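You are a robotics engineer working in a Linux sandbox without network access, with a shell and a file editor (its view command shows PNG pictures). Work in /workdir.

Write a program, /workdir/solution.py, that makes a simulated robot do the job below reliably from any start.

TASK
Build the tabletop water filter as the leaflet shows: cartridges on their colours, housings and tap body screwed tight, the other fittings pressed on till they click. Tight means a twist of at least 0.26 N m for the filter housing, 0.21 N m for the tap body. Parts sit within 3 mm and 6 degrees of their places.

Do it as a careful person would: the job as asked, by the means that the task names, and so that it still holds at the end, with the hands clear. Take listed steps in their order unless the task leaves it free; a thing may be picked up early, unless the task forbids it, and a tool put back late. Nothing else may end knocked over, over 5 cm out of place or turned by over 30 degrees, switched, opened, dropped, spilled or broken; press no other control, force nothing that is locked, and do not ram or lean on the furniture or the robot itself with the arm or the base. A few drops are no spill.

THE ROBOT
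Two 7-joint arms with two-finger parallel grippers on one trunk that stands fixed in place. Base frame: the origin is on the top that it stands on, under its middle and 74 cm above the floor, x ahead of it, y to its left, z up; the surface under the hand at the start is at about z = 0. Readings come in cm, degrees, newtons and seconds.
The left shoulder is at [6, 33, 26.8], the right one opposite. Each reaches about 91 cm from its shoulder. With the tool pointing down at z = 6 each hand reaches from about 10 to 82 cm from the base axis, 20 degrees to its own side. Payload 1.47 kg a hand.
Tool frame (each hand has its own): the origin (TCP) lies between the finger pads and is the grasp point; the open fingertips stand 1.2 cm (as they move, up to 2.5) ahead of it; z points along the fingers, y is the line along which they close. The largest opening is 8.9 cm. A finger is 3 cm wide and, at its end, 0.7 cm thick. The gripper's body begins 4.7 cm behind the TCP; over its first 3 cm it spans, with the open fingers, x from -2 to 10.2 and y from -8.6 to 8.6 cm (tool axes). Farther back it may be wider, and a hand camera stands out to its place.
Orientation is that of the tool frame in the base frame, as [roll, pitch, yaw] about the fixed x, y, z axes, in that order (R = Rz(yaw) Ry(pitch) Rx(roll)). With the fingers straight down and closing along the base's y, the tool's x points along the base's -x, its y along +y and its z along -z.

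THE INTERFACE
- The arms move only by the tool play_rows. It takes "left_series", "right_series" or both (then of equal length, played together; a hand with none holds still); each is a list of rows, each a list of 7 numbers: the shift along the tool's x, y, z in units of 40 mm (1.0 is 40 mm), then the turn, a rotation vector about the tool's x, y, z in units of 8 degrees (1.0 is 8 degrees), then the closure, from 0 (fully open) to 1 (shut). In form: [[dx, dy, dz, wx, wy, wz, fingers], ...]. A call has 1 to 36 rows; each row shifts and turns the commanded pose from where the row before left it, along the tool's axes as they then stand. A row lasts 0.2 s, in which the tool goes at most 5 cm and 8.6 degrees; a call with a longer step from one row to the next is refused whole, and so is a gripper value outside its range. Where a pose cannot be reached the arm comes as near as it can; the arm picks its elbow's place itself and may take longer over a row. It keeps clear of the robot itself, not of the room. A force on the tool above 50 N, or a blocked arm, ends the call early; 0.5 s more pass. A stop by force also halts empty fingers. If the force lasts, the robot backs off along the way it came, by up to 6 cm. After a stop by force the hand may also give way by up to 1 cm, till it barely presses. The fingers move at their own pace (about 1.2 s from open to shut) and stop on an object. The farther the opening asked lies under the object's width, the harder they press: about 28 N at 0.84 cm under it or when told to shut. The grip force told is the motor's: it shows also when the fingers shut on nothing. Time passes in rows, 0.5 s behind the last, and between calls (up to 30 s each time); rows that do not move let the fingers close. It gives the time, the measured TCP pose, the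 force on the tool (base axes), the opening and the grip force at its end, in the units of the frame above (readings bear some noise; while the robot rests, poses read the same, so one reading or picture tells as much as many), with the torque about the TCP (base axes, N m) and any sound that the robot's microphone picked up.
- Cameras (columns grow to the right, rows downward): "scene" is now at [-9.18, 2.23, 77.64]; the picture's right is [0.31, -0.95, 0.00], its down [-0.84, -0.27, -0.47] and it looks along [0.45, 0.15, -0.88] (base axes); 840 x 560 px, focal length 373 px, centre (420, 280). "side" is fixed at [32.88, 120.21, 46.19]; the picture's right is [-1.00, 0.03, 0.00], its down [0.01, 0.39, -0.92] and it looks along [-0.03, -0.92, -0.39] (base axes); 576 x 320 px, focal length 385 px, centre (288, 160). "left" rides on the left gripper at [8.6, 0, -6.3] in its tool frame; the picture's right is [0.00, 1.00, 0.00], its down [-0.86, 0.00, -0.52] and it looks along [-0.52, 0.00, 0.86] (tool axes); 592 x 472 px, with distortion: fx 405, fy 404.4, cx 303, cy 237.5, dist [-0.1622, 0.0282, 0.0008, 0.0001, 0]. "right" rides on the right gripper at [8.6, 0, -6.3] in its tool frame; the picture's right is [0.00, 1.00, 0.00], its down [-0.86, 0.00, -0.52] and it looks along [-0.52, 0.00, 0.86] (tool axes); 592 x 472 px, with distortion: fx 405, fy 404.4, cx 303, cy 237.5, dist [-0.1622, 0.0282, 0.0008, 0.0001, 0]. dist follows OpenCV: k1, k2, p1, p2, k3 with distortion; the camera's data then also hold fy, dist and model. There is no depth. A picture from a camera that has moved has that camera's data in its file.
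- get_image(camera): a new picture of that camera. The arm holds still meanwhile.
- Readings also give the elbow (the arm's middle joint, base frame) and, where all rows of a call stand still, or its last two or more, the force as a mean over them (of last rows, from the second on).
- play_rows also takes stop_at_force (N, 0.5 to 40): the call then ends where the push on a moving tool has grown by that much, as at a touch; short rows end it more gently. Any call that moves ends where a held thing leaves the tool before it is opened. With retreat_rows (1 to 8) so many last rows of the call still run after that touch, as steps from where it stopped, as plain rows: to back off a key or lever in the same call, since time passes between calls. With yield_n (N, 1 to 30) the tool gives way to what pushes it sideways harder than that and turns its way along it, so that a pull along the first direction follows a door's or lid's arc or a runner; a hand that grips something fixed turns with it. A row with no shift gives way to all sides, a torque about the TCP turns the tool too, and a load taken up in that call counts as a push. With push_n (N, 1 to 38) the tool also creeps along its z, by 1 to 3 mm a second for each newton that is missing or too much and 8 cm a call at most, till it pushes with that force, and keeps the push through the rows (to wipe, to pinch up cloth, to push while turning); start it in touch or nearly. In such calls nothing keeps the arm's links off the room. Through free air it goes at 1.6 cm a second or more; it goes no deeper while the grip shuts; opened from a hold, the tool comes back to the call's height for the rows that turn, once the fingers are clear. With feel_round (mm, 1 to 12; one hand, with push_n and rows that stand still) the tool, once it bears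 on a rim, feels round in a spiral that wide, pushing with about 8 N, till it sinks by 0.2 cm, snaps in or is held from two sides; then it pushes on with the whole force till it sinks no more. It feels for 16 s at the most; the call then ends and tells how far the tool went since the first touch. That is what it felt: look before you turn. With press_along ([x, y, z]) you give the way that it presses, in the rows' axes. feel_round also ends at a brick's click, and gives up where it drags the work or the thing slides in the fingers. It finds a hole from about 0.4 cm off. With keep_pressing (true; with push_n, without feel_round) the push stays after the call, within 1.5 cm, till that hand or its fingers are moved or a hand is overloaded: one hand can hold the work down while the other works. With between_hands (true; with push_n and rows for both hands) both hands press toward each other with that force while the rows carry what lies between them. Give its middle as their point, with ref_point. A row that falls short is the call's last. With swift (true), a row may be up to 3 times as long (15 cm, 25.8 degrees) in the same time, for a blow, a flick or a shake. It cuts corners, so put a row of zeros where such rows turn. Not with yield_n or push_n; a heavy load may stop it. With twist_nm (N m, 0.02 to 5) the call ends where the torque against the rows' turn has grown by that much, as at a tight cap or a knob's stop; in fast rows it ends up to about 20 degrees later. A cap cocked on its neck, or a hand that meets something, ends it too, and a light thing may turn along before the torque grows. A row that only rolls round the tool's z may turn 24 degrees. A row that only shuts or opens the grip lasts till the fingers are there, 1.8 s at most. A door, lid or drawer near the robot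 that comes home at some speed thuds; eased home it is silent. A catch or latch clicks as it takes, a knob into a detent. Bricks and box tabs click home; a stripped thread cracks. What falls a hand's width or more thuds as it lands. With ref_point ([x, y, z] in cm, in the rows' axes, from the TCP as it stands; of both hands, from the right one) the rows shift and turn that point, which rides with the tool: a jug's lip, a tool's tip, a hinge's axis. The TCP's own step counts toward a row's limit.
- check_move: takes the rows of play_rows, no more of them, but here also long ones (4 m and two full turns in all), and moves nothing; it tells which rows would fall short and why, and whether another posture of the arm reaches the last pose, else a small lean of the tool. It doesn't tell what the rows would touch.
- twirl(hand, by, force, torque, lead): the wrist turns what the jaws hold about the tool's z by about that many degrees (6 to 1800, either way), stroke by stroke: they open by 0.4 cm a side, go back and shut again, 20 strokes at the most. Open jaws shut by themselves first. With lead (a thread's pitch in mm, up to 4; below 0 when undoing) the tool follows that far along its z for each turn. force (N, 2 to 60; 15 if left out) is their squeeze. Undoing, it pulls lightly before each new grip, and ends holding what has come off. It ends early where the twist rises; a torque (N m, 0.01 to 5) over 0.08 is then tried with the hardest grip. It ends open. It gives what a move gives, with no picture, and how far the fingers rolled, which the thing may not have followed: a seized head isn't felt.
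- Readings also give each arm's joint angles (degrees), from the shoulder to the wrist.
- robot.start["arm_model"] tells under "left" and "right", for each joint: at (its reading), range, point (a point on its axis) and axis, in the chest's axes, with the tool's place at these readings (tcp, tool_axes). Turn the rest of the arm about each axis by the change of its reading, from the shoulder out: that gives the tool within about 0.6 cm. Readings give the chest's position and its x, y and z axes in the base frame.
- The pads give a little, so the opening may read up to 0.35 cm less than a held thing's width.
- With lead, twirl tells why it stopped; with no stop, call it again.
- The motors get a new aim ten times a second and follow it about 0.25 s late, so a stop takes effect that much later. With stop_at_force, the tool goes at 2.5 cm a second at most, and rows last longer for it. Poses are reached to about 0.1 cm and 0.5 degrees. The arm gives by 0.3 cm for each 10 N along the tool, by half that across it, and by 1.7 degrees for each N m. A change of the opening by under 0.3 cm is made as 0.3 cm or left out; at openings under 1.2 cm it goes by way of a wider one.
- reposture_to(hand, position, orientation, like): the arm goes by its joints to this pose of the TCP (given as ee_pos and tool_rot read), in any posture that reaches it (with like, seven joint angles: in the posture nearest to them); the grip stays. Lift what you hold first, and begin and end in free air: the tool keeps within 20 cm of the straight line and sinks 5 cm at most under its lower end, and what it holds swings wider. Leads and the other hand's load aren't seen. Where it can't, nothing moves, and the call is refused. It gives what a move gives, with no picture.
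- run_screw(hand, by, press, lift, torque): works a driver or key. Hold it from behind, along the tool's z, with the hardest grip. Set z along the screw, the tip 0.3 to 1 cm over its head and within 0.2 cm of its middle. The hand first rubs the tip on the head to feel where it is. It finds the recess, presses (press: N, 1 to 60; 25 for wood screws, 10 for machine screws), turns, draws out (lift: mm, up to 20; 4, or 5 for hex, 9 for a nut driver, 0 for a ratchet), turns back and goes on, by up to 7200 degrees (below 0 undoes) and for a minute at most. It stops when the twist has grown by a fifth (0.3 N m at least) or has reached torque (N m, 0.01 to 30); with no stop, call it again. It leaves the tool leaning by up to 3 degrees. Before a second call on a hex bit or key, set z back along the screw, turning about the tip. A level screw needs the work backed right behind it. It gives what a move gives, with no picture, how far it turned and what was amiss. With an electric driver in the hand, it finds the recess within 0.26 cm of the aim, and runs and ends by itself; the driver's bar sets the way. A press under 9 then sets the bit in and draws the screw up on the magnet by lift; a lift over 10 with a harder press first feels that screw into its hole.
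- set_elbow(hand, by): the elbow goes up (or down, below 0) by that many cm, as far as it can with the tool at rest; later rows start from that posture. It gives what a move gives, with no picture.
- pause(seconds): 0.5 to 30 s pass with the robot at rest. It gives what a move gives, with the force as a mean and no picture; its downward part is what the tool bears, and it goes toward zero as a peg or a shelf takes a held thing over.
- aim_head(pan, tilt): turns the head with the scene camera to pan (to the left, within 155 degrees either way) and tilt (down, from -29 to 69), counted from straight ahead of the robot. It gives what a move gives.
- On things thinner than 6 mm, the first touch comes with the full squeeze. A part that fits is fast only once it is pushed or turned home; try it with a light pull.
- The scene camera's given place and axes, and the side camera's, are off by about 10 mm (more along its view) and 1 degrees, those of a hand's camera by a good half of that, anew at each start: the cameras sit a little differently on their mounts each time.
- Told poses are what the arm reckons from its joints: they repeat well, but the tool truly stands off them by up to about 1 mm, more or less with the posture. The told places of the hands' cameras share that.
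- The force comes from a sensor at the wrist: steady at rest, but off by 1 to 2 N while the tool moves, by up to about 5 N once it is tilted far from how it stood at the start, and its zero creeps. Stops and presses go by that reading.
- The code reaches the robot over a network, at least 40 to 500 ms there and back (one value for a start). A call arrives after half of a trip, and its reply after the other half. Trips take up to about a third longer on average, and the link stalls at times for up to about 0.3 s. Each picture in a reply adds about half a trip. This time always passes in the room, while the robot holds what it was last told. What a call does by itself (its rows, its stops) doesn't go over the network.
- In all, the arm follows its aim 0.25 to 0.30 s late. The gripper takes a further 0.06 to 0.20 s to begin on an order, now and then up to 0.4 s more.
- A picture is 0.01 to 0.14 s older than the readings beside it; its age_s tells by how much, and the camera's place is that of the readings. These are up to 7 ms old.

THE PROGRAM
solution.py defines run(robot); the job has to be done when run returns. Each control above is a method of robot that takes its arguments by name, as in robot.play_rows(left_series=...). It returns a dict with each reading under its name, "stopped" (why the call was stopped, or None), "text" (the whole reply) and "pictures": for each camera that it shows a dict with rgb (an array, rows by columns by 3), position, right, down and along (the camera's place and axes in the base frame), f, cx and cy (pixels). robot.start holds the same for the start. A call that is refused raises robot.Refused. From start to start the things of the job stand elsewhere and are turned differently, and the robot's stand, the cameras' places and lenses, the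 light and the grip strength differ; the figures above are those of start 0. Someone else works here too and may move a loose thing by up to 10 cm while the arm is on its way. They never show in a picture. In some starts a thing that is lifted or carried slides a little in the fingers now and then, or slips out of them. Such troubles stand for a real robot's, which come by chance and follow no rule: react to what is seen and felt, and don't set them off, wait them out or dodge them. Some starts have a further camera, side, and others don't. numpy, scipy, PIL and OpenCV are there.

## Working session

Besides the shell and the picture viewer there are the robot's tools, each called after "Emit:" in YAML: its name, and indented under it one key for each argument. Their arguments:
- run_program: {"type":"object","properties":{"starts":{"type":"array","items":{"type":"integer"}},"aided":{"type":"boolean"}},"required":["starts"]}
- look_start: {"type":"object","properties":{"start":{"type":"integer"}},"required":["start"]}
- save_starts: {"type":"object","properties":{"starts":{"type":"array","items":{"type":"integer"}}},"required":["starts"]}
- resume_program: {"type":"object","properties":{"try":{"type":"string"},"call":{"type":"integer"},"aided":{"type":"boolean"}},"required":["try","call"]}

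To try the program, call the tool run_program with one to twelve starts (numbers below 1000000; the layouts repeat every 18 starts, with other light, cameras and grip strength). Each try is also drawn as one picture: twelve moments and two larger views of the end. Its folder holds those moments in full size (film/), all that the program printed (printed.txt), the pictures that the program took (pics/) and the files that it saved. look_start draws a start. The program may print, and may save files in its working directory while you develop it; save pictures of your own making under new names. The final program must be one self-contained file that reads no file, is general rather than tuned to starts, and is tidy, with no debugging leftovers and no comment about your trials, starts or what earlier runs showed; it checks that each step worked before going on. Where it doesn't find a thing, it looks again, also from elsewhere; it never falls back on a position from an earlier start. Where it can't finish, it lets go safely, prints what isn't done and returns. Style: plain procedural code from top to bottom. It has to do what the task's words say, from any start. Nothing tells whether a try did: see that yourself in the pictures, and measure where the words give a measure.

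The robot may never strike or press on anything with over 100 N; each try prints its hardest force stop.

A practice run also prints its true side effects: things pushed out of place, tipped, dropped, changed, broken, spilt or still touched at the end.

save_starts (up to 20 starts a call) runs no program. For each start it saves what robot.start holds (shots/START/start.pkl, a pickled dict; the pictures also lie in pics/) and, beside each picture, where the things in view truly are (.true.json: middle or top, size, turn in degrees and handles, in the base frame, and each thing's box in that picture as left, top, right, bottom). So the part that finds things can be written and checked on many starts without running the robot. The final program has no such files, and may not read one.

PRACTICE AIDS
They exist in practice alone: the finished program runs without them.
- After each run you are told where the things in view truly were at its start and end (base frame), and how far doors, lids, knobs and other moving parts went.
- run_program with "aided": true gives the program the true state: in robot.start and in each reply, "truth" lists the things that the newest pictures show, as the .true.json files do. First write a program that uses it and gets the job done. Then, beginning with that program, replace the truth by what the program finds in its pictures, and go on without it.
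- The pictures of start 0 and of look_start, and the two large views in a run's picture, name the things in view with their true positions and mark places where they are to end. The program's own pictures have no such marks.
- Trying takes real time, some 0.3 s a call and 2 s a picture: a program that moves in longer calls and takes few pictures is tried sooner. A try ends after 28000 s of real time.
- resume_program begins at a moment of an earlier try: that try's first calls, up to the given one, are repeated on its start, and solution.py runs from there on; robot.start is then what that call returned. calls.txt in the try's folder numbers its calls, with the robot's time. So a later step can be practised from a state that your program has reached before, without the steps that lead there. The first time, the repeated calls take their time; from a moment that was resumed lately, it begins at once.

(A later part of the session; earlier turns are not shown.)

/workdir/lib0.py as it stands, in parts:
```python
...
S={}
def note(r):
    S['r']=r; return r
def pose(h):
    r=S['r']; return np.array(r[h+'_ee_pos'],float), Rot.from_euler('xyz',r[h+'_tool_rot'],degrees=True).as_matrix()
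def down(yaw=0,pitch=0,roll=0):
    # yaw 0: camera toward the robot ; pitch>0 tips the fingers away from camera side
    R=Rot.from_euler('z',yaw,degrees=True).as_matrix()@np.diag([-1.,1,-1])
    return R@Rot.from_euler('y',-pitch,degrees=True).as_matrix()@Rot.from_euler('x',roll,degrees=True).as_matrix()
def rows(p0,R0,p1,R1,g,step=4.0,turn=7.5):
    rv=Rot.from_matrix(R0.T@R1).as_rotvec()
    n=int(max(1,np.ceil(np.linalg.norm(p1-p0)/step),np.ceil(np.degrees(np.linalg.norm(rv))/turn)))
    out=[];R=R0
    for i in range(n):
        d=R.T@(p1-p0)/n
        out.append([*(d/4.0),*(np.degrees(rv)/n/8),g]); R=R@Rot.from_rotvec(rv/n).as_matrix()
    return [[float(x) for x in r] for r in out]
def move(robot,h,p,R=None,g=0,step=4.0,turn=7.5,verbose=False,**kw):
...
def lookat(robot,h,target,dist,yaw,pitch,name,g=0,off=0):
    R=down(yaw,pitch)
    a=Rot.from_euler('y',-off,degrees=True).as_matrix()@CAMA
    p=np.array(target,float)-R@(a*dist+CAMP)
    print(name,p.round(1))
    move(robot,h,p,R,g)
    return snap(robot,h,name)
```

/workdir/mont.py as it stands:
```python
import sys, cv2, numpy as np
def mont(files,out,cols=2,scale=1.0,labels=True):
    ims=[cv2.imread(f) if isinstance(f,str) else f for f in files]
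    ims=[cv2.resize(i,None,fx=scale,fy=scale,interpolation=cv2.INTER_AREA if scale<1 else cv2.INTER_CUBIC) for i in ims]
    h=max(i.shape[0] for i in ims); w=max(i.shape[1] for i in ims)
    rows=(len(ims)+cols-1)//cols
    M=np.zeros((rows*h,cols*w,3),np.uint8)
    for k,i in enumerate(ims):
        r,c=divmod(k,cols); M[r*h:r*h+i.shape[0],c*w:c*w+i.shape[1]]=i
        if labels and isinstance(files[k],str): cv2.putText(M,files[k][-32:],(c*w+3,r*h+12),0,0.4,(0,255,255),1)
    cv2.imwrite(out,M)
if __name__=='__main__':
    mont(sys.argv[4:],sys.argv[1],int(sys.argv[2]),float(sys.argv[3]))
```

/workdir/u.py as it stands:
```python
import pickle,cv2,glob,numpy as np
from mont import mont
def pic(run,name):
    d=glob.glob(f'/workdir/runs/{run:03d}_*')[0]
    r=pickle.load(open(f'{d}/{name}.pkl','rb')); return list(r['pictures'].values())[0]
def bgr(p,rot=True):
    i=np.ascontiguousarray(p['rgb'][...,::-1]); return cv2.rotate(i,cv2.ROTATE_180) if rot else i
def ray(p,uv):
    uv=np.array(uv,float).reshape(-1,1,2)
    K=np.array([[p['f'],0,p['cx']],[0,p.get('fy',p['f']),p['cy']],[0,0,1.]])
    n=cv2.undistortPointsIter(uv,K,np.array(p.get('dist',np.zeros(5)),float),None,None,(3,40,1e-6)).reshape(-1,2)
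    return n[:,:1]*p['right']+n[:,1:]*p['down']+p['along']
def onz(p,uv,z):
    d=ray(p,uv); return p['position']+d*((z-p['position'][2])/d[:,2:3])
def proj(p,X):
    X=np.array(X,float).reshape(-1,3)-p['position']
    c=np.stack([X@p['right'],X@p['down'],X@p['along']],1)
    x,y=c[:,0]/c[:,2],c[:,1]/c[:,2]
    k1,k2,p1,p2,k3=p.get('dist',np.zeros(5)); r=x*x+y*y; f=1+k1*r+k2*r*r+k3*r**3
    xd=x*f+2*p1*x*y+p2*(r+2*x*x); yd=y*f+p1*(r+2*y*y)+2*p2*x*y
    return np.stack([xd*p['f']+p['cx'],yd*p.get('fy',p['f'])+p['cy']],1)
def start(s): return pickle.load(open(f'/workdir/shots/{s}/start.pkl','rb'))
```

View /workdir/v/a.png

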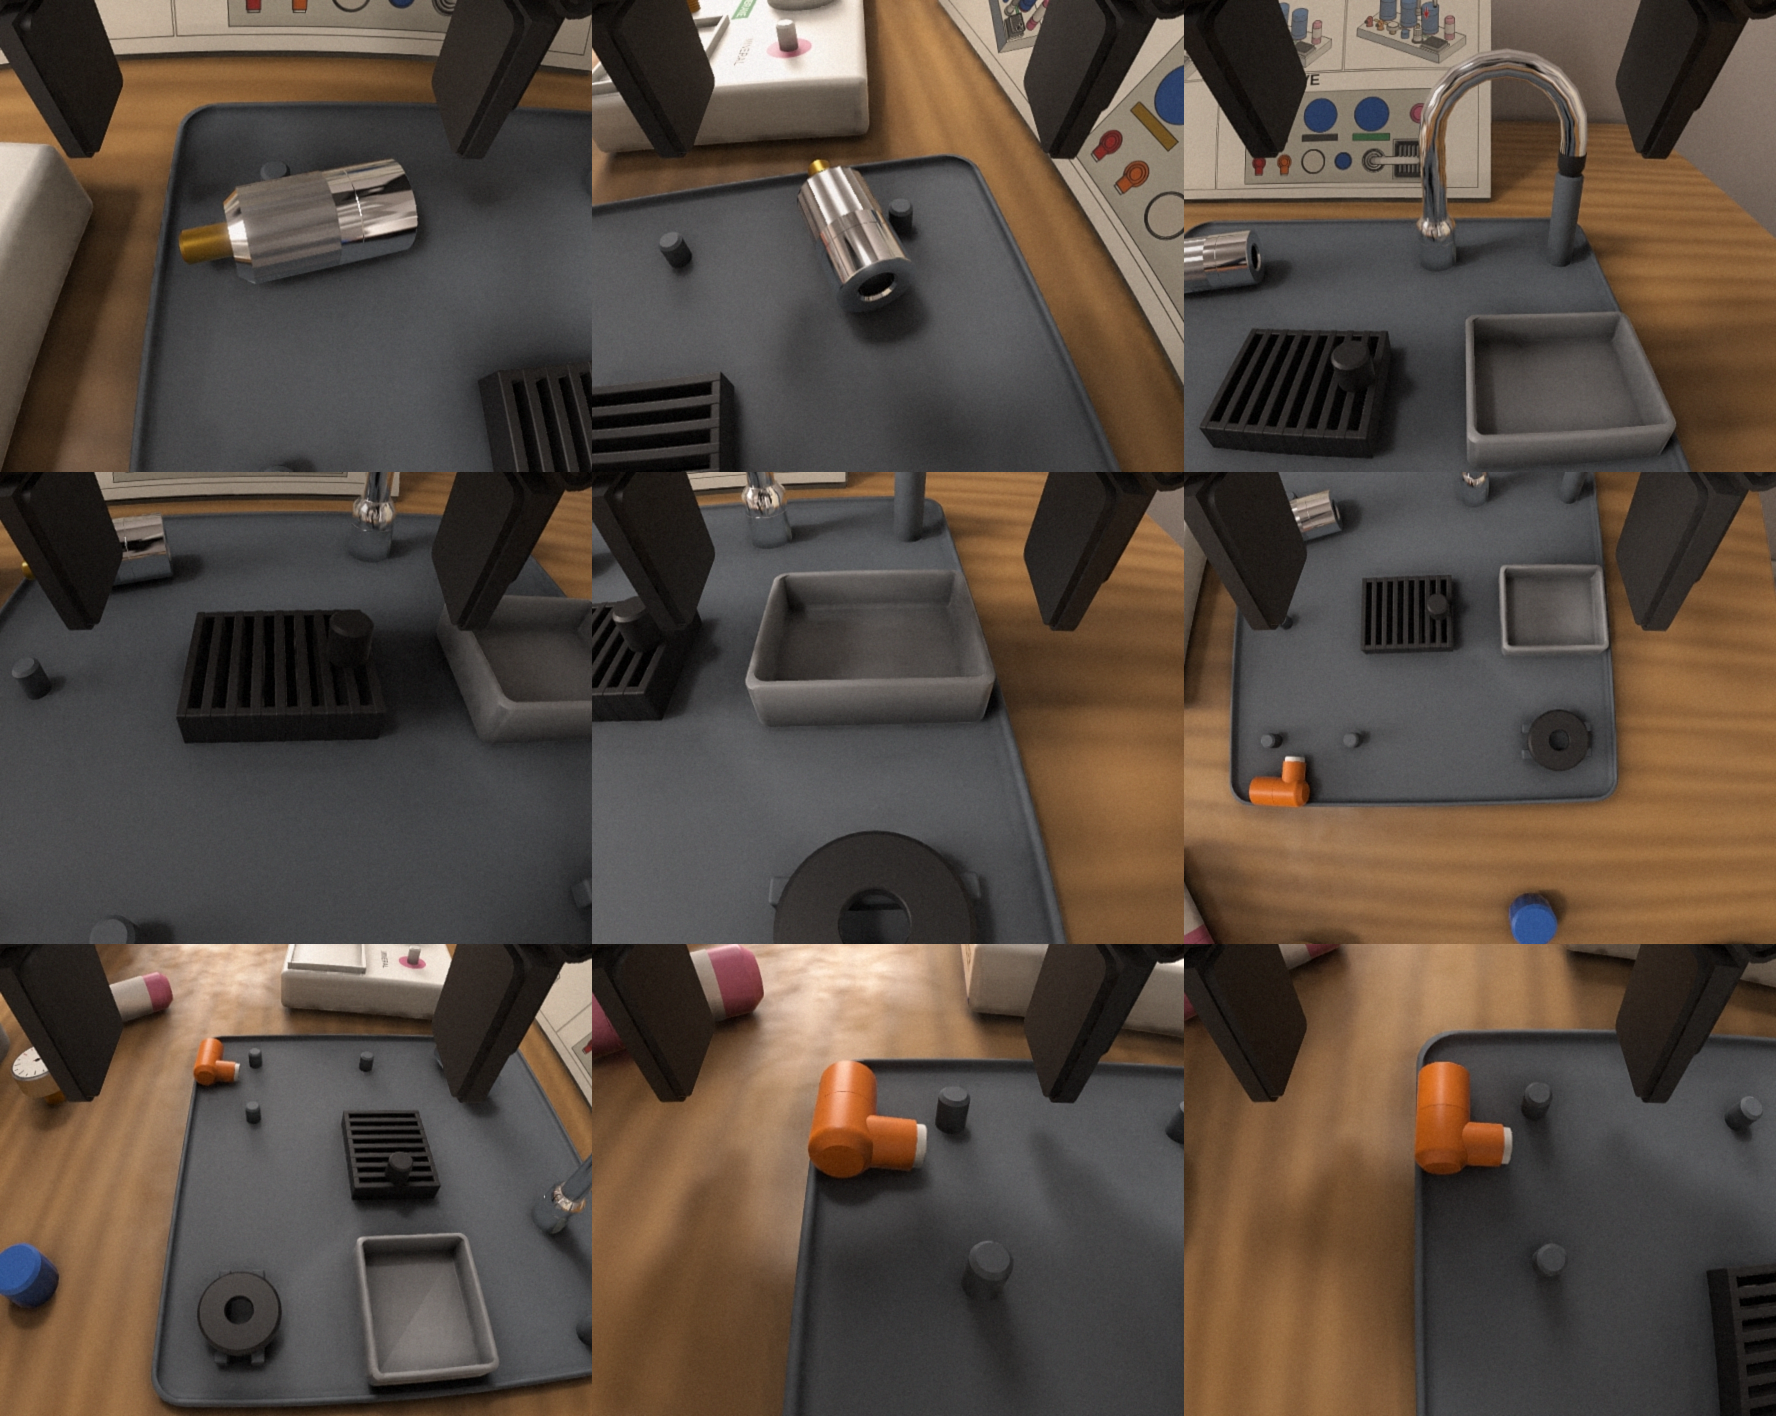

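View /workdir/v/b.png

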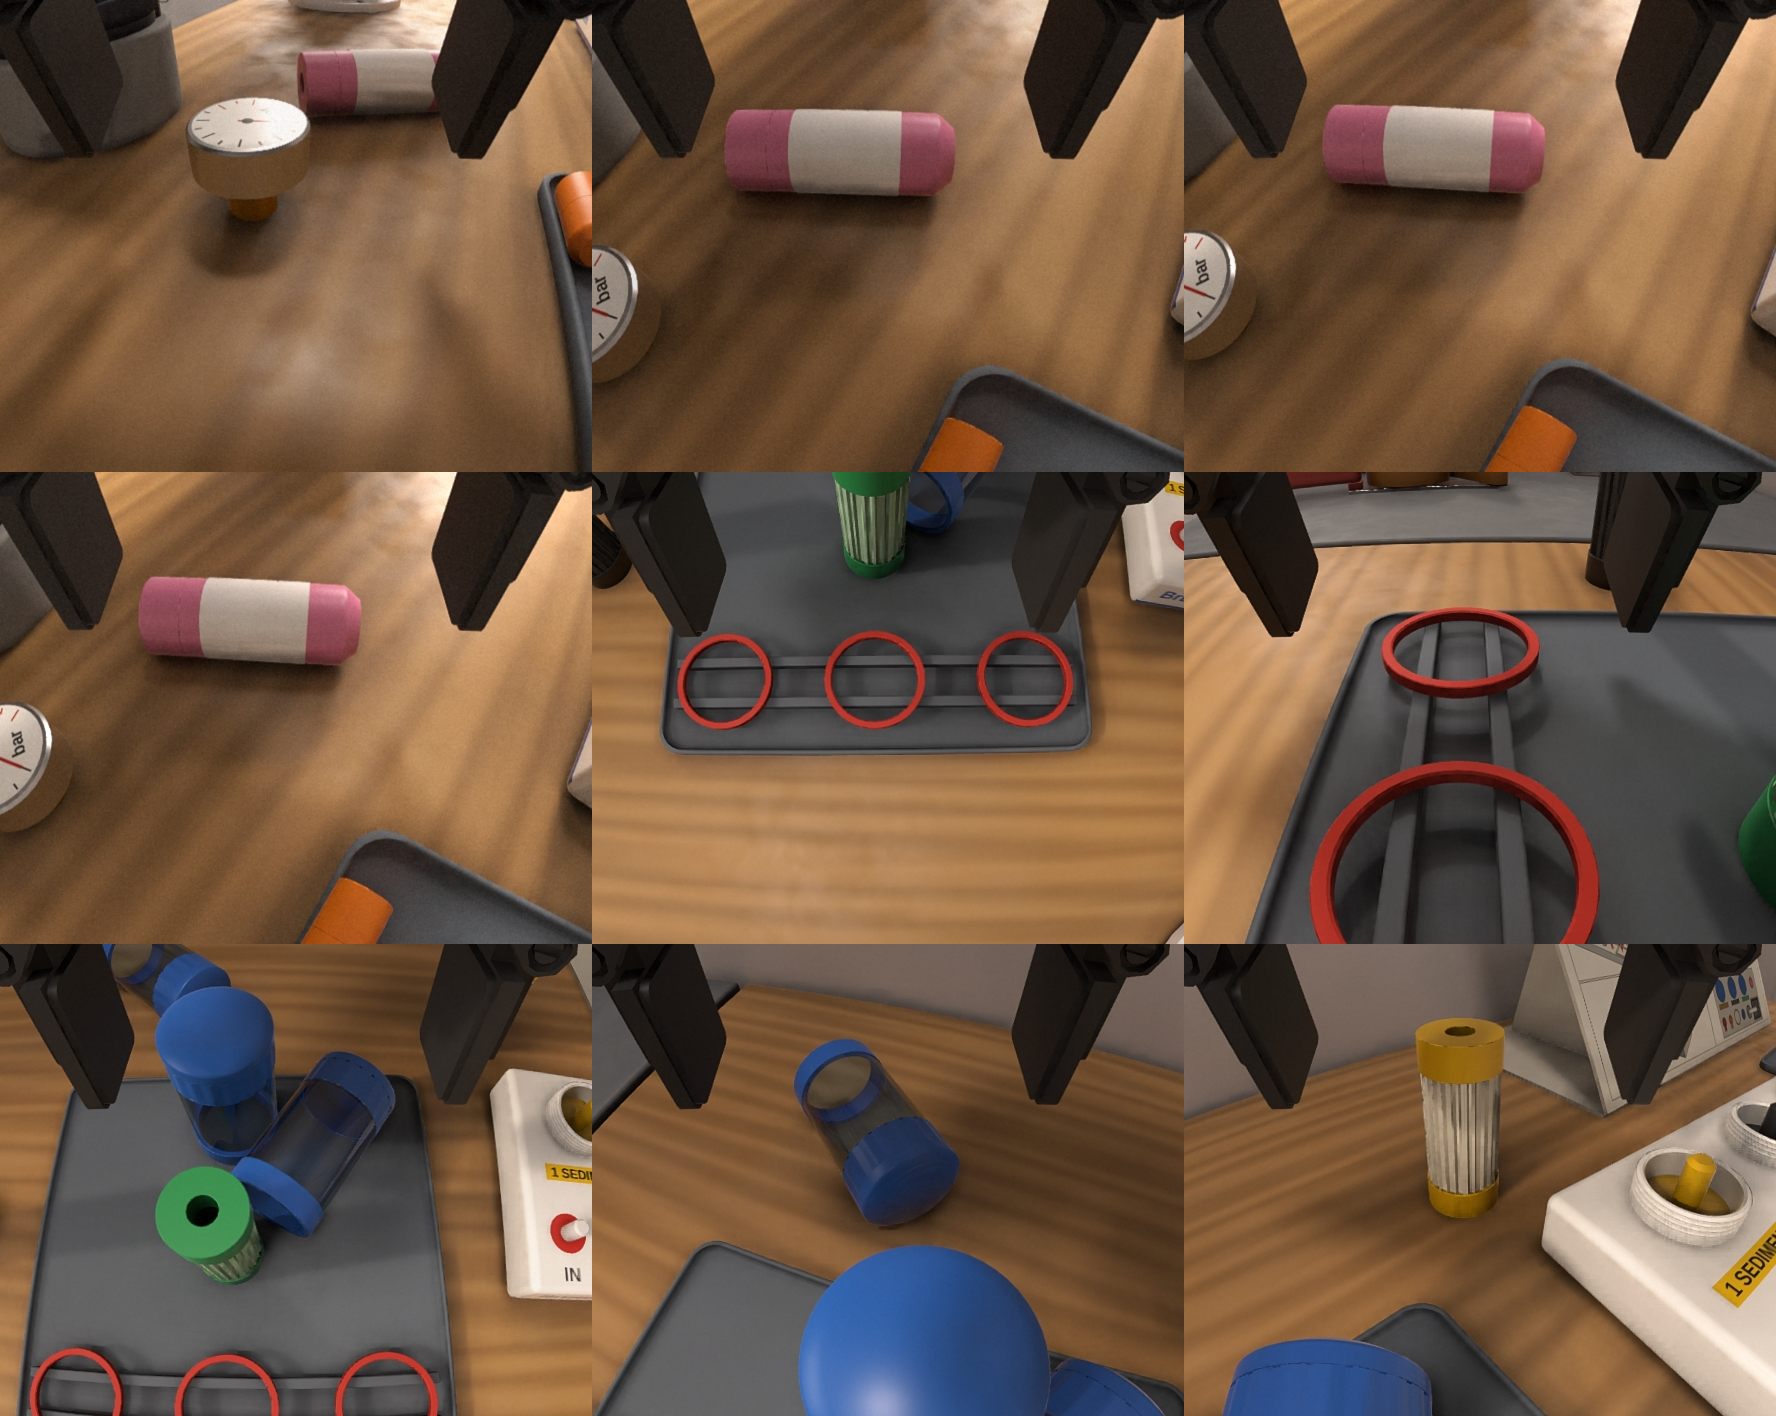

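```bash
cd /workdir
cat > solution.py <<'E'
import sys; sys.path.insert(0,'/workdir')
from lib0 import *
def chk(robot,h,p,R,step=400,turn=90):
    p0,R0=pose(h); t=time.time()
    try:
        r=robot.check_move(**{h+'_series':rows(p0,R0,np.array(p,float),R,0,step,turn)})
        print('CHECK',h,p,{k:v for k,v in r.items() if k!='truth'},round(time.time()-t,2))
    except robot.Refused as e: print('refused',e)
def run(robot):
    note(robot.start); T=time.time()
    b=[t for t in robot.start['truth'] if t['name']=='filter base'][0]; c=np.array(b['centre']); c[2]=3.6
    move(robot,'left',[25,55,35],down(30,0) if robot.start['left_joint angles'][6]>0 else down(-60,0))
    print(S['r']['text'])
    chk(robot,'left',[7,22,10],down(0,0))
    chk(robot,'left',[20,31.5,3],down(90,0))
    chk(robot,'left',[30,40,10],down(0,0))
    chk(robot,'left',[90,40,10],down(0,0))
    chk(robot,'right',[7,22,10],down(0,0))
    h='right'
    if robot.start['right_joint angles'][6]>0:
        r=note(robot.reposture_to(hand=h,position=[35,-15,32],orientation=[180,0,180],like=[35,-10,0,115,0,75,-140])); print(r['text'])
    k=0
    for yaw,pitch,dist,dx in [(0,-25,32,0),(0,-25,22,8),(0,-25,22,-8),(0,5,28,0),(-45,-15,28,0),(-90,-25,32,0),(-90,0,26,0),(-135,-15,28,0),(-180,-28,32,0),(-180,-28,22,8),(-180,-28,22,-8),(-225,-20,30,0),(-270,-25,30,0)]:
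        t=time.time()
        lookat(robot,h,c+[0,dx,0],dist,yaw,pitch,'b%d'%k,off=5); k+=1
        r=S['r']; print(r['t'],r[h+'_ee_pos'],r[h+'_tool_rot'],r[h+'_joint angles'],round(time.time()-t,1))
    for i in range(3):
        t=time.time(); r=note(robot.play_rows(right_series=[[0,0,0,0,0,0,0]]*(1+17*i))); print(r['t'],r[h+'_ee_pos'],r[h+'_tool_rot'],round(time.time()-t,1))
    print('total',T,time.time()-T)
E
```

```text
(no output)
```

Emit:
run_program:
  starts: [2,6,16,9]
  aided: true

```text
start 2: the program ran to its end; ended at 43 s after 35 calls; force stops 0; side effects: none; picture: runs/005_start2/film.png
truly, at the start (base frame, cm): filter base middle [32.4, 3.3, 3.1], turned -90.0 degrees; sealing ring middle [27.8, 43.6, 1.4], turned -90.0 degrees; yellow cartridge middle [46.8, 44.3, 5.1], turned 176.0 degrees; sealing ring middle [27.8, 35.0, 1.4], turned -90.0 degrees; black cartridge middle [29.0, 52.9, 4.6], turned 61.0 degrees; sealing ring middle [27.7, 26.4, 1.4], turned -90.0 degrees; green cartridge middle [38.0, 38.2, 5.1], turned -24.0 degrees; tap washer middle [27.6, -45.1, 1.5], turned -88.0 degrees; drip well middle [35.9, -44.8, 1.4], turned -88.0 degrees; drip grid middle [35.5, -35.5, 1.8], turned -88.0 degrees; filter housing middle [54.4, 21.2, 2.8], turned -2.0 degrees; filter housing middle [45.0, 34.9, 5.6], turned -90.0 degrees; filter housing middle [44.9, 26.3, 5.6], turned -90.0 degrees; red elbow middle [16.2, -5.6, 0.8], turned 69.0 degrees; orange elbow middle [31.9, -22.4, 1.2], turned 98.0 degrees; pressure gauge middle [47.4, -16.7, 1.7], turned 164.0 degrees
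truly, at the end (base frame, cm): filter base middle [32.4, 3.3, 3.1], turned -90.0 degrees; sealing ring middle [27.8, 43.6, 1.4], turned -90.0 degrees; yellow cartridge middle [46.8, 44.3, 5.1], turned 176.0 degrees; sealing ring middle [27.8, 35.0, 1.4], turned -90.0 degrees; black cartridge middle [29.0, 52.9, 4.6], turned 61.0 degrees; sealing ring middle [27.7, 26.4, 1.4], turned -90.0 degrees; green cartridge middle [38.0, 38.2, 5.1], turned -24.0 degrees; tap washer middle [27.6, -45.1, 1.5], turned -88.0 degrees; drip well middle [35.9, -44.8, 1.4], turned -88.0 degrees; drip grid middle [35.5, -35.5, 1.8], turned -88.0 degrees; filter housing middle [54.4, 21.2, 2.8], turned -2.0 degrees; filter housing middle [45.0, 34.9, 5.6], turned -90.0 degrees; filter housing middle [44.9, 26.3, 5.6], turned -90.0 degrees; red elbow middle [16.2, -5.6, 0.8], turned 69.0 degrees; orange elbow middle [31.9, -22.4, 1.2], turned 98.0 degrees; pressure gauge middle [47.4, -16.7, 1.7], turned 164.0 degrees
t': "left hand would fall short: row 1 (row 1: the arm would meet the robot's body; short by 51.7 cm and 41.0 degrees; no clear posture reaches the last pose from here)", 'left hand would fall short': "row 1 (row 1: the arm would meet the robot's body; short by 51.7 cm and 41.0 degrees; no clear posture reaches the last pose from here)", 'pictures': {}} 1.03
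CHECK right [7, 22, 10] {'stopped': None, 'text': "right hand would fall short: row 1 (row 1: the arm would meet the robot's body; short by 4.9 cm and 0.0 degrees; no clear posture reaches the last pose from here)", 'right hand would fall short': "row 1 (row 1: the arm would meet the robot's body; short by 4.9 cm and 0.0 degrees; no clear posture reaches the last pose from here)", 'pictures': {}} 2.53
b0 [31.4  3.3 25.7]
5.3 [31.35, 3.3, 25.71] [180.0, -25.1, 179.9] [53.5, 7.5, -8.7, 103.0, 18.6, 88.1, -138.8] 11.3
b1 [33.3 11.3 15.8]
7.1 [33.41, 11.37, 15.86] [-179.9, -24.9, -180.0] [56.2, 26.2, -7.5, 93.6, 22.3, 78.6, -138.9] 10.4
b2 [33.3 -4.7 15.8]
9.3 [33.24, -4.82, 15.75] [180.0, -24.9, 179.9] [48.4, 5.5, -11.2, 121.8, 16.4, 73.8, -150.4] 10.1
b3 [23.1  3.3 19.2]
11.0 [23.11, 3.39, 19.21] [179.9, 4.9, -179.7] [59.6, -12.0, 7.1, 136.4, -3.7, 53.5, -111.6] 10.5
b4 [30.   5.7 21.4]
13.3 [30.05, 5.61, 21.46] [-180.0, -15.0, 135.0] [51.9, -3.2, -0.4, 124.2, 17.6, 58.5, -92.6] 10.0
b5 [32.4  4.3 25.7]
15.6 [32.35, 4.27, 25.57] [-179.8, -25.0, 89.7] [51.4, -16.0, -2.4, 135.8, 22.9, 43.3, -55.2] 9.7
b6 [32.4 10.  18.3]
17.3 [32.52, 10.01, 18.33] [179.7, -0.1, 89.8] [52.8, 9.1, 5.9, 113.6, -1.4, 57.2, -30.5] 12.1
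b7 [34.8  5.7 21.4]
19.6 [34.79, 5.74, 21.43] [-179.9, -14.8, 44.9] [49.7, -6.1, 4.3, 130.7, -2.8, 40.8, 11.1] 10.7
b8 [32.3  3.3 25.7]
21.9 [32.25, 3.32, 25.73] [-179.8, -28.2, 0.1] [42.6, -15.2, 20.2, 133.1, -25.7, 50.4, 77.3] 12.0
b9 [30.9 11.3 15.8]
23.8 [30.75, 11.37, 15.71] [179.9, -27.9, 0.0] [43.7, 8.0, 26.4, 124.6, -42.9, 46.5, 99.4] 9.9
b10 [30.9 -4.7 15.8]
25.8 [30.89, -4.84, 15.86] [179.9, -27.9, -0.1] [42.4, -21.6, 15.0, 155.9, -33.1, 33.9, 83.2] 9.6
b11 [34.1  1.6 23.6]
28.1 [34.06, 1.65, 23.63] [179.9, -20.1, -44.9] [38.8, -1.2, 21.4, 117.6, -20.1, 70.2, 113.0] 11.7
b12 [32.4  2.7 23.7]
30.4 [32.39, 2.7, 23.65] [-180.0, -25.0, -89.9] [41.9, 13.2, 20.5, 99.0, -15.8, 91.4, 155.6] 11.7
31.5 [32.4, 2.69, 23.64] [-180.0, -25.1, -89.8] 2.8
35.7 [32.4, 2.69, 23.64] [-180.0, -25.1, -89.8] 13.2
43.4 [32.4, 2.69, 23.64] [-180.0, -25.1, -89.8] 23.6
total 1798269071.9767847 195.69684481620789

start 6: the program ran to its end; ended at 42 s after 35 calls; force stops 0; side effects: none; picture: runs/005_start6/film.png
truly, at the start (base frame, cm): filter base middle [28.0, -1.3, 3.1], turned -90.0 degrees; sealing ring middle [21.4, 38.6, 1.4], turned -90.0 degrees; yellow cartridge middle [45.7, 9.2, 4.6], turned -113.0 degrees; sealing ring middle [21.4, 30.0, 1.4], turned -90.0 degrees; black cartridge middle [26.4, 48.9, 4.6], turned -154.0 degrees; sealing ring middle [21.4, 21.4, 1.4], turned -90.0 degrees; green cartridge middle [29.9, 27.7, 5.1], turned -134.0 degrees; tap washer middle [23.5, -47.1, 1.5], turned -89.0 degrees; drip well middle [31.8, -46.9, 1.4], turned -89.0 degrees; drip grid middle [31.7, -37.6, 1.8], turned -89.0 degrees; filter housing middle [49.6, 45.5, 2.8], turned 43.0 degrees; filter housing middle [38.6, 30.0, 5.6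], turned -90.0 degrees; filter housing middle [38.6, 21.4, 5.6], turned -90.0 degrees; red elbow middle [23.8, -24.0, 1.1], turned 122.0 degrees; pressure gauge middle [13.2, -10.7, 1.7], turned -122.0 degrees; flow knob middle [2.2, -13.8, 1.1], turned -118.0 degrees
truly, at the end (base frame, cm): filter base middle [28.0, -1.3, 3.1], turned -90.0 degrees; sealing ring middle [21.4, 38.6, 1.4], turned -90.0 degrees; yellow cartridge middle [45.7, 9.2, 4.6], turned -113.0 degrees; sealing ring middle [21.4, 30.0, 1.4], turned -90.0 degrees; black cartridge middle [26.4, 48.9, 4.6], turned -154.0 degrees; sealing ring middle [21.4, 21.4, 1.4], turned -90.0 degrees; green cartridge middle [29.9, 27.7, 5.1], turned -134.0 degrees; tap washer middle [23.5, -47.1, 1.5], turned -89.0 degrees; drip well middle [31.8, -46.9, 1.4], turned -89.0 degrees; drip grid middle [31.7, -37.6, 1.8], turned -89.0 degrees; filter housing middle [49.6, 45.5, 2.8], turned 43.0 degrees; filter housing middle [38.6, 30.0, 5.6], turned -90.0 degrees; filter housing middle [38.6, 21.4, 5.6], turned -90.0 degrees; red elbow middle [23.8, -24.0, 1.1], turned 122.0 degrees; orange elbow middle [2.7, -41.5, 0.8], turned 47.0 degrees; pressure gauge middle [13.2, -10.7, 1.7], turned -122.0 degrees
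left hand would fall short: row 1 (row 1: the arm would meet the robot's body; short by 51.7 cm and 40.0 degrees; no clear posture reaches the last pose from here)", 'left hand would fall short': "row 1 (row 1: the arm would meet the robot's body; short by 51.7 cm and 40.0 degrees; no clear posture reaches the last pose from here)", 'pictures': {}} 0.98
CHECK right [7, 22, 10] {'stopped': None, 'text': 'right hand would fall short: row 1 (row 1: the arm would meet the other arm; short by 5.2 cm and 0.0 degrees; no clear posture reaches the last pose from here)', 'right hand would fall short': 'row 1 (row 1: the arm would meet the other arm; short by 5.2 cm and 0.0 degrees; no clear posture reaches the last pose from here)', 'pictures': {}} 3.16
b0 [27.  -1.3 25.7]
4.6 [26.95, -1.28, 25.69] [-179.7, -25.1, 179.9] [68.6, -5.0, -22.2, 117.2, 16.0, 85.4, -137.0] 8.9
b1 [28.9  6.7 15.8]
6.3 [28.97, 6.71, 15.86] [180.0, -25.0, 179.9] [68.1, 14.9, -18.9, 110.6, 24.5, 74.0, -141.5] 10.4
b2 [28.9 -9.3 15.8]
8.2 [28.87, -9.3, 15.75] [179.6, -24.9, -180.0] [60.1, -6.5, -23.5, 135.1, 13.2, 71.3, -149.3] 10.2
b3 [18.7 -1.3 19.2]
9.9 [18.67, -1.24, 19.22] [-180.0, 5.1, 180.0] [71.0, -24.0, -0.1, 146.9, -5.9, 55.6, -105.7] 8.7
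b4 [25.6  1.1 21.4]
12.2 [25.66, 1.03, 21.38] [-179.9, -14.8, 135.0] [63.2, -15.5, -9.9, 136.7, 14.3, 57.3, -89.1] 13.1
b5 [28.  -0.3 25.7]
14.5 [27.96, -0.31, 25.62] [-179.8, -25.2, 89.9] [53.6, -29.6, -4.2, 146.9, 20.2, 44.9, -52.5] 9.1
b6 [28.   5.4 18.3]
16.2 [28.12, 5.44, 18.33] [-180.0, 0.1, 90.1] [51.5, -1.9, 8.6, 126.8, 0.2, 55.2, -30.2] 11.2
b7 [30.4  1.1 21.4]
18.4 [30.29, 0.99, 21.44] [-179.7, -15.1, 44.9] [44.7, -19.3, 10.4, 143.3, 1.7, 40.8, 8.8] 10.9
b8 [27.9 -1.3 25.7]
20.7 [27.92, -1.2, 25.73] [179.7, -28.0, 0.1] [32.0, -31.1, 32.1, 143.5, -11.3, 50.7, 68.2] 12.1
b9 [26.5  6.7 15.8]
22.6 [26.36, 6.73, 15.71] [179.6, -28.0, 0.3] [18.5, -5.0, 53.6, 137.1, -34.6, 42.6, 97.3] 9.4
b10 [26.5 -9.3 15.8]
24.6 [26.49, -9.31, 15.75] [-179.7, -28.0, 0.0] [36.6, -40.6, 28.0, 168.2, -10.9, 34.9, 68.9] 10.7
b11 [29.7 -3.  23.6]
26.9 [29.65, -3.04, 23.59] [179.9, -20.1, -44.9] [18.1, -17.6, 40.7, 130.5, -8.9, 67.6, 105.6] 9.4
b12 [28.  -1.9 23.7]
29.2 [28.1, -1.85, 23.7] [-179.7, -24.9, -90.0] [12.7, 1.0, 49.6, 113.8, -12.2, 88.0, 155.3] 11.7
30.4 [28.09, -1.86, 23.68] [-179.8, -24.9, -90.4] 4.3
34.6 [28.09, -1.86, 23.69] [-179.8, -24.9, -90.4] 15.1
42.3 [28.09, -1.86, 23.68] [-179.8, -24.9, -90.4] 22.4
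total 1798269072.0655296 193.81001925468445

start 16: the program ran to its end; ended at 61 s after 35 calls; force stops 0; side effects: none; picture: runs/005_start16/film.png
truly, at the start (base frame, cm): filter base middle [34.0, 1.5, 3.1], turned -90.0 degrees; sealing ring middle [26.4, 43.6, 1.4], turned -90.0 degrees; yellow cartridge middle [55.6, 9.0, 4.6], turned -148.0 degrees; sealing ring middle [26.4, 35.0, 1.4], turned -90.0 degrees; black cartridge middle [12.8, 11.5, 4.6], turned -24.0 degrees; sealing ring middle [26.4, 26.4, 1.4], turned -90.0 degrees; green cartridge middle [36.9, 36.8, 5.1], turned -32.0 degrees; tap washer middle [27.1, -40.5, 1.5], turned -90.0 degrees; drip well middle [35.4, -40.5, 1.4], turned -90.0 degrees; drip grid middle [35.4, -31.2, 1.8], turned -90.0 degrees; filter housing middle [53.5, 50.3, 2.8], turned 140.0 degrees; filter housing middle [43.6, 35.0, 5.6], turned -90.0 degrees; filter housing middle [43.6, 26.4, 5.6], turned -90.0 degrees; red elbow middle [19.8, -47.8, 0.8], turned 122.0 degrees; orange elbow middle [30.1, -21.7, 1.3], turned -49.0 degrees; pressure gauge middle [17.7, -11.8, 1.7], turned 44.0 degrees
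truly, at the end (base frame, cm): filter base middle [34.0, 1.5, 3.1], turned -90.0 degrees; sealing ring middle [26.4, 43.6, 1.4], turned -90.0 degrees; yellow cartridge middle [55.6, 9.0, 4.6], turned -148.0 degrees; sealing ring middle [26.4, 35.0, 1.4], turned -90.0 degrees; black cartridge middle [12.8, 11.5, 4.6], turned -24.0 degrees; sealing ring middle [26.4, 26.4, 1.4], turned -90.0 degrees; green cartridge middle [36.9, 36.8, 5.1], turned -32.0 degrees; tap washer middle [27.1, -40.5, 1.5], turned -90.0 degrees; drip well middle [35.4, -40.5, 1.4], turned -90.0 degrees; drip grid middle [35.4, -31.2, 1.8], turned -90.0 degrees; filter housing middle [53.5, 50.3, 2.8], turned 140.0 degrees; filter housing middle [43.6, 35.0, 5.6], turned -90.0 degrees; filter housing middle [43.6, 26.4, 5.6], turned -90.0 degrees; red elbow middle [19.8, -47.8, 0.8], turned 122.0 degrees; orange elbow middle [30.1, -21.7, 1.3], turned -49.0 degrees; pressure gauge middle [17.7, -11.8, 1.7], turned 44.0 degrees
 would fall short: row 1 (row 1: the arm would meet the robot's body; short by 53.7 cm and 43.0 degrees; no clear posture reaches the last pose from here)", 'left hand would fall short': "row 1 (row 1: the arm would meet the robot's body; short by 53.7 cm and 43.0 degrees; no clear posture reaches the last pose from here)", 'pictures': {}} 2.11
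CHECK right [7, 22, 10] {'stopped': None, 'text': "right hand would fall short: row 1 (row 1: the arm would meet the robot's body; short by 4.8 cm and 0.0 degrees; no clear posture reaches the last pose from here)", 'right hand would fall short': "row 1 (row 1: the arm would meet the robot's body; short by 4.8 cm and 0.0 degrees; no clear posture reaches the last pose from here)", 'pictures': {}} 6.21
b0 [33.   1.5 25.7]
8.8 [33.04, 1.42, 25.74] [179.9, -25.3, 179.9] [94.5, 12.8, -57.4, 102.3, 25.4, 92.2, -147.9] 15.9
b1 [34.9  9.5 15.8]
12.1 [34.91, 9.55, 15.86] [-180.0, -24.8, 179.9] [85.3, 34.1, -48.4, 93.1, 39.6, 87.2, -152.7] 16.0
b2 [34.9 -6.5 15.8]
14.9 [34.92, -6.52, 15.8] [-179.8, -24.9, -179.8] [92.6, 12.5, -60.9, 120.0, 23.4, 77.9, -159.9] 12.9
b3 [24.7  1.5 19.2]
18.3 [24.78, 1.51, 19.19] [179.9, 4.8, 179.8] [102.1, -17.2, -36.6, 137.8, -17.8, 55.5, -103.3] 14.8
b4 [31.6  3.9 21.4]
21.5 [31.62, 4.0, 21.43] [179.9, -15.0, 135.2] [96.8, -5.4, -47.0, 124.7, 13.0, 58.3, -92.1] 14.0
b5 [34.   2.5 25.7]
24.6 [33.97, 2.47, 25.67] [179.8, -25.0, 89.9] [85.6, -21.4, -37.4, 136.8, 5.2, 41.6, -45.2] 16.0
b6 [34.   8.2 18.3]
27.3 [33.98, 8.26, 18.3] [-180.0, 0.0, 90.0] [88.3, 9.5, -34.0, 114.9, 6.3, 57.3, -38.8] 13.4
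b7 [36.4  3.9 21.4]
30.4 [36.37, 3.9, 21.41] [-180.0, -15.0, 45.1] [90.1, -9.1, -38.2, 131.8, -11.1, 40.9, 14.0] 13.5
b8 [33.9  1.5 25.7]
33.6 [33.89, 1.45, 25.68] [-179.7, -27.7, -0.3] [77.9, -16.3, -15.7, 133.9, -36.4, 53.8, 82.5] 14.9
b9 [32.5  9.5 15.8]
36.1 [32.49, 9.49, 15.81] [179.8, -28.1, 0.2] [78.2, 5.2, -12.2, 127.9, -38.4, 41.9, 94.0] 11.9
b10 [32.5 -6.5 15.8]
39.5 [32.39, -6.51, 15.77] [179.8, -28.1, 0.3] [73.2, -22.8, -19.8, 155.6, -50.8, 40.0, 91.9] 13.6
b11 [35.7 -0.2 23.6]
43.4 [35.81, -0.2, 23.58] [179.9, -19.8, -45.0] [73.1, -2.6, -15.7, 119.3, -21.4, 69.1, 111.2] 15.6
b12 [34.   0.9 23.7]
46.6 [33.92, 0.86, 23.75] [180.0, -25.2, -90.2] [76.5, 11.5, -20.6, 101.3, -9.8, 89.0, 147.7] 12.2
48.5 [33.91, 0.86, 23.72] [179.9, -25.2, -90.0] 5.5
53.2 [33.91, 0.86, 23.72] [179.9, -25.2, -90.0] 18.4
61.2 [33.91, 0.86, 23.72] [179.9, -25.2, -90.0] 28.6
total 1798269066.3413565 264.9138882160187

start 9: the program ran to its end; ended at 50 s after 35 calls; force stops 0; side effects: none; picture: runs/005_start9/film.png
truly, at the start (base frame, cm): filter base middle [29.0, 6.5, 3.1], turned -90.0 degrees; sealing ring middle [21.4, 48.6, 1.4], turned -90.0 degrees; yellow cartridge middle [19.9, 60.2, 4.6], turned -104.0 degrees; sealing ring middle [21.4, 40.0, 1.4], turned -90.0 degrees; black cartridge middle [47.3, 18.5, 4.6], turned 150.0 degrees; sealing ring middle [21.4, 31.4, 1.4], turned -90.0 degrees; green cartridge middle [31.6, 37.5, 5.1], turned 27.0 degrees; tap washer middle [21.2, -35.8, 1.5], turned -90.0 degrees; drip well middle [29.5, -35.8, 1.4], turned -90.0 degrees; drip grid middle [29.5, -26.5, 1.8], turned -90.0 degrees; filter housing middle [32.7, 57.4, 2.8], turned -33.0 degrees; filter housing middle [38.6, 40.0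, 5.6], turned -90.0 degrees; filter housing middle [38.6, 31.4, 5.6], turned -90.0 degrees; red elbow middle [14.6, -4.4, 0.8], turned -91.0 degrees; orange elbow middle [16.7, -10.5, 0.8], turned 23.0 degrees; pressure gauge middle [19.7, -18.0, 2.2], turned 172.0 degrees
truly, at the end (base frame, cm): filter base middle [29.0, 6.5, 3.1], turned -90.0 degrees; sealing ring middle [21.4, 48.6, 1.4], turned -90.0 degrees; yellow cartridge middle [19.9, 60.2, 4.6], turned -104.0 degrees; sealing ring middle [21.4, 40.0, 1.4], turned -90.0 degrees; black cartridge middle [47.3, 18.5, 4.6], turned 150.0 degrees; sealing ring middle [21.4, 31.4, 1.4], turned -90.0 degrees; green cartridge middle [31.6, 37.5, 5.1], turned 27.0 degrees; tap washer middle [21.2, -35.8, 1.5], turned -90.0 degrees; drip well middle [29.5, -35.8, 1.4], turned -90.0 degrees; drip grid middle [29.5, -26.5, 1.8], turned -90.0 degrees; filter housing middle [32.7, 57.4, 2.8], turned -33.0 degrees; filter housing middle [38.6, 40.0, 5.6], turned -90.0 degrees; filter housing middle [38.6, 31.4, 5.6], turned -90.0 degrees; red elbow middle [14.6, -4.4, 0.8], turned -91.0 degrees; orange elbow middle [16.7, -10.5, 0.8], turned 23.0 degrees; pressure gauge middle [19.7, -18.0, 2.2], turned 172.0 degrees
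e, 'text': "left hand would fall short: row 1 (row 1: the arm would meet the robot's body; short by 51.8 cm and 40.0 degrees; no clear posture reaches the last pose from here)", 'left hand would fall short': "row 1 (row 1: the arm would meet the robot's body; short by 51.8 cm and 40.0 degrees; no clear posture reaches the last pose from here)", 'pictures': {}} 1.37
CHECK right [7, 22, 10] {'stopped': None, 'text': 'right hand would fall short: row 1 (row 1: the arm would meet the other arm; short by 5.5 cm and 0.0 degrees; no clear posture reaches the last pose from here)', 'right hand would fall short': 'row 1 (row 1: the arm would meet the other arm; short by 5.5 cm and 0.0 degrees; no clear posture reaches the last pose from here)', 'pictures': {}} 3.86
b0 [28.   6.5 25.7]
6.1 [28.0, 6.58, 25.72] [180.0, -24.9, -179.9] [55.9, 7.7, -5.3, 103.0, 19.7, 86.1, -133.9] 12.3
b1 [29.9 14.5 15.8]
8.1 [29.95, 14.44, 15.76] [179.9, -25.0, 180.0] [58.4, 26.6, -4.5, 93.3, 22.7, 76.6, -134.5] 10.9
b2 [29.9 -1.5 15.8]
10.2 [29.83, -1.47, 15.95] [179.9, -25.2, -180.0] [50.8, 4.7, -7.6, 122.8, 18.5, 72.5, -145.5] 9.2
b3 [19.7  6.5 19.2]
12.6 [19.71, 6.49, 19.06] [-180.0, 5.2, 179.9] [62.4, -8.5, 10.5, 133.0, -4.3, 53.9, -104.7] 11.1
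b4 [26.6  8.9 21.4]
15.3 [26.66, 8.88, 21.42] [-179.8, -14.9, 134.9] [54.5, -1.9, 3.1, 122.9, 17.5, 57.1, -86.6] 11.7
b5 [29.   7.5 25.7]
18.0 [28.93, 7.54, 25.66] [-179.9, -25.0, 90.2] [53.6, -15.3, 2.1, 135.4, 22.4, 41.0, -49.2] 14.7
b6 [29.  13.2 18.3]
20.2 [29.02, 13.18, 18.31] [179.9, 0.0, 89.9] [54.9, 11.3, 9.2, 110.8, -2.2, 58.0, -24.8] 9.0
b7 [31.4  8.9 21.4]
22.9 [31.41, 8.96, 21.43] [-179.8, -14.9, 44.9] [52.8, -4.6, 7.1, 129.0, -4.7, 41.1, 18.2] 10.3
b8 [28.9  6.5 25.7]
25.6 [28.85, 6.41, 25.69] [-179.9, -28.2, 0.1] [48.4, -11.6, 21.1, 129.2, -27.5, 54.3, 84.2] 13.9
b9 [27.5 14.5 15.8]
27.7 [27.49, 14.65, 15.73] [179.7, -28.0, 0.2] [50.9, 12.1, 25.2, 119.1, -43.2, 51.1, 103.4] 9.9
b10 [27.5 -1.5 15.8]
30.2 [27.37, -1.63, 15.77] [-179.9, -28.1, -0.3] [50.0, -18.6, 16.0, 152.6, -34.2, 38.3, 91.9] 14.1
b11 [30.7  4.8 23.6]
33.1 [30.73, 4.79, 23.48] [179.9, -20.1, -44.9] [46.6, 1.6, 19.5, 114.5, -20.2, 72.7, 118.6] 11.3
b12 [29.   5.9 23.7]
35.9 [28.98, 5.92, 23.78] [179.9, -24.9, -89.9] [49.7, 15.6, 17.7, 95.2, -13.8, 93.3, 159.7] 12.6
37.5 [28.97, 5.93, 23.77] [179.9, -25.0, -89.9] 3.7
41.9 [28.97, 5.93, 23.76] [179.9, -25.0, -89.9] 11.6
49.7 [28.97, 5.93, 23.76] [179.9, -25.0, -89.9] 25.8
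total 1798269070.668362 211.12060570716858
```

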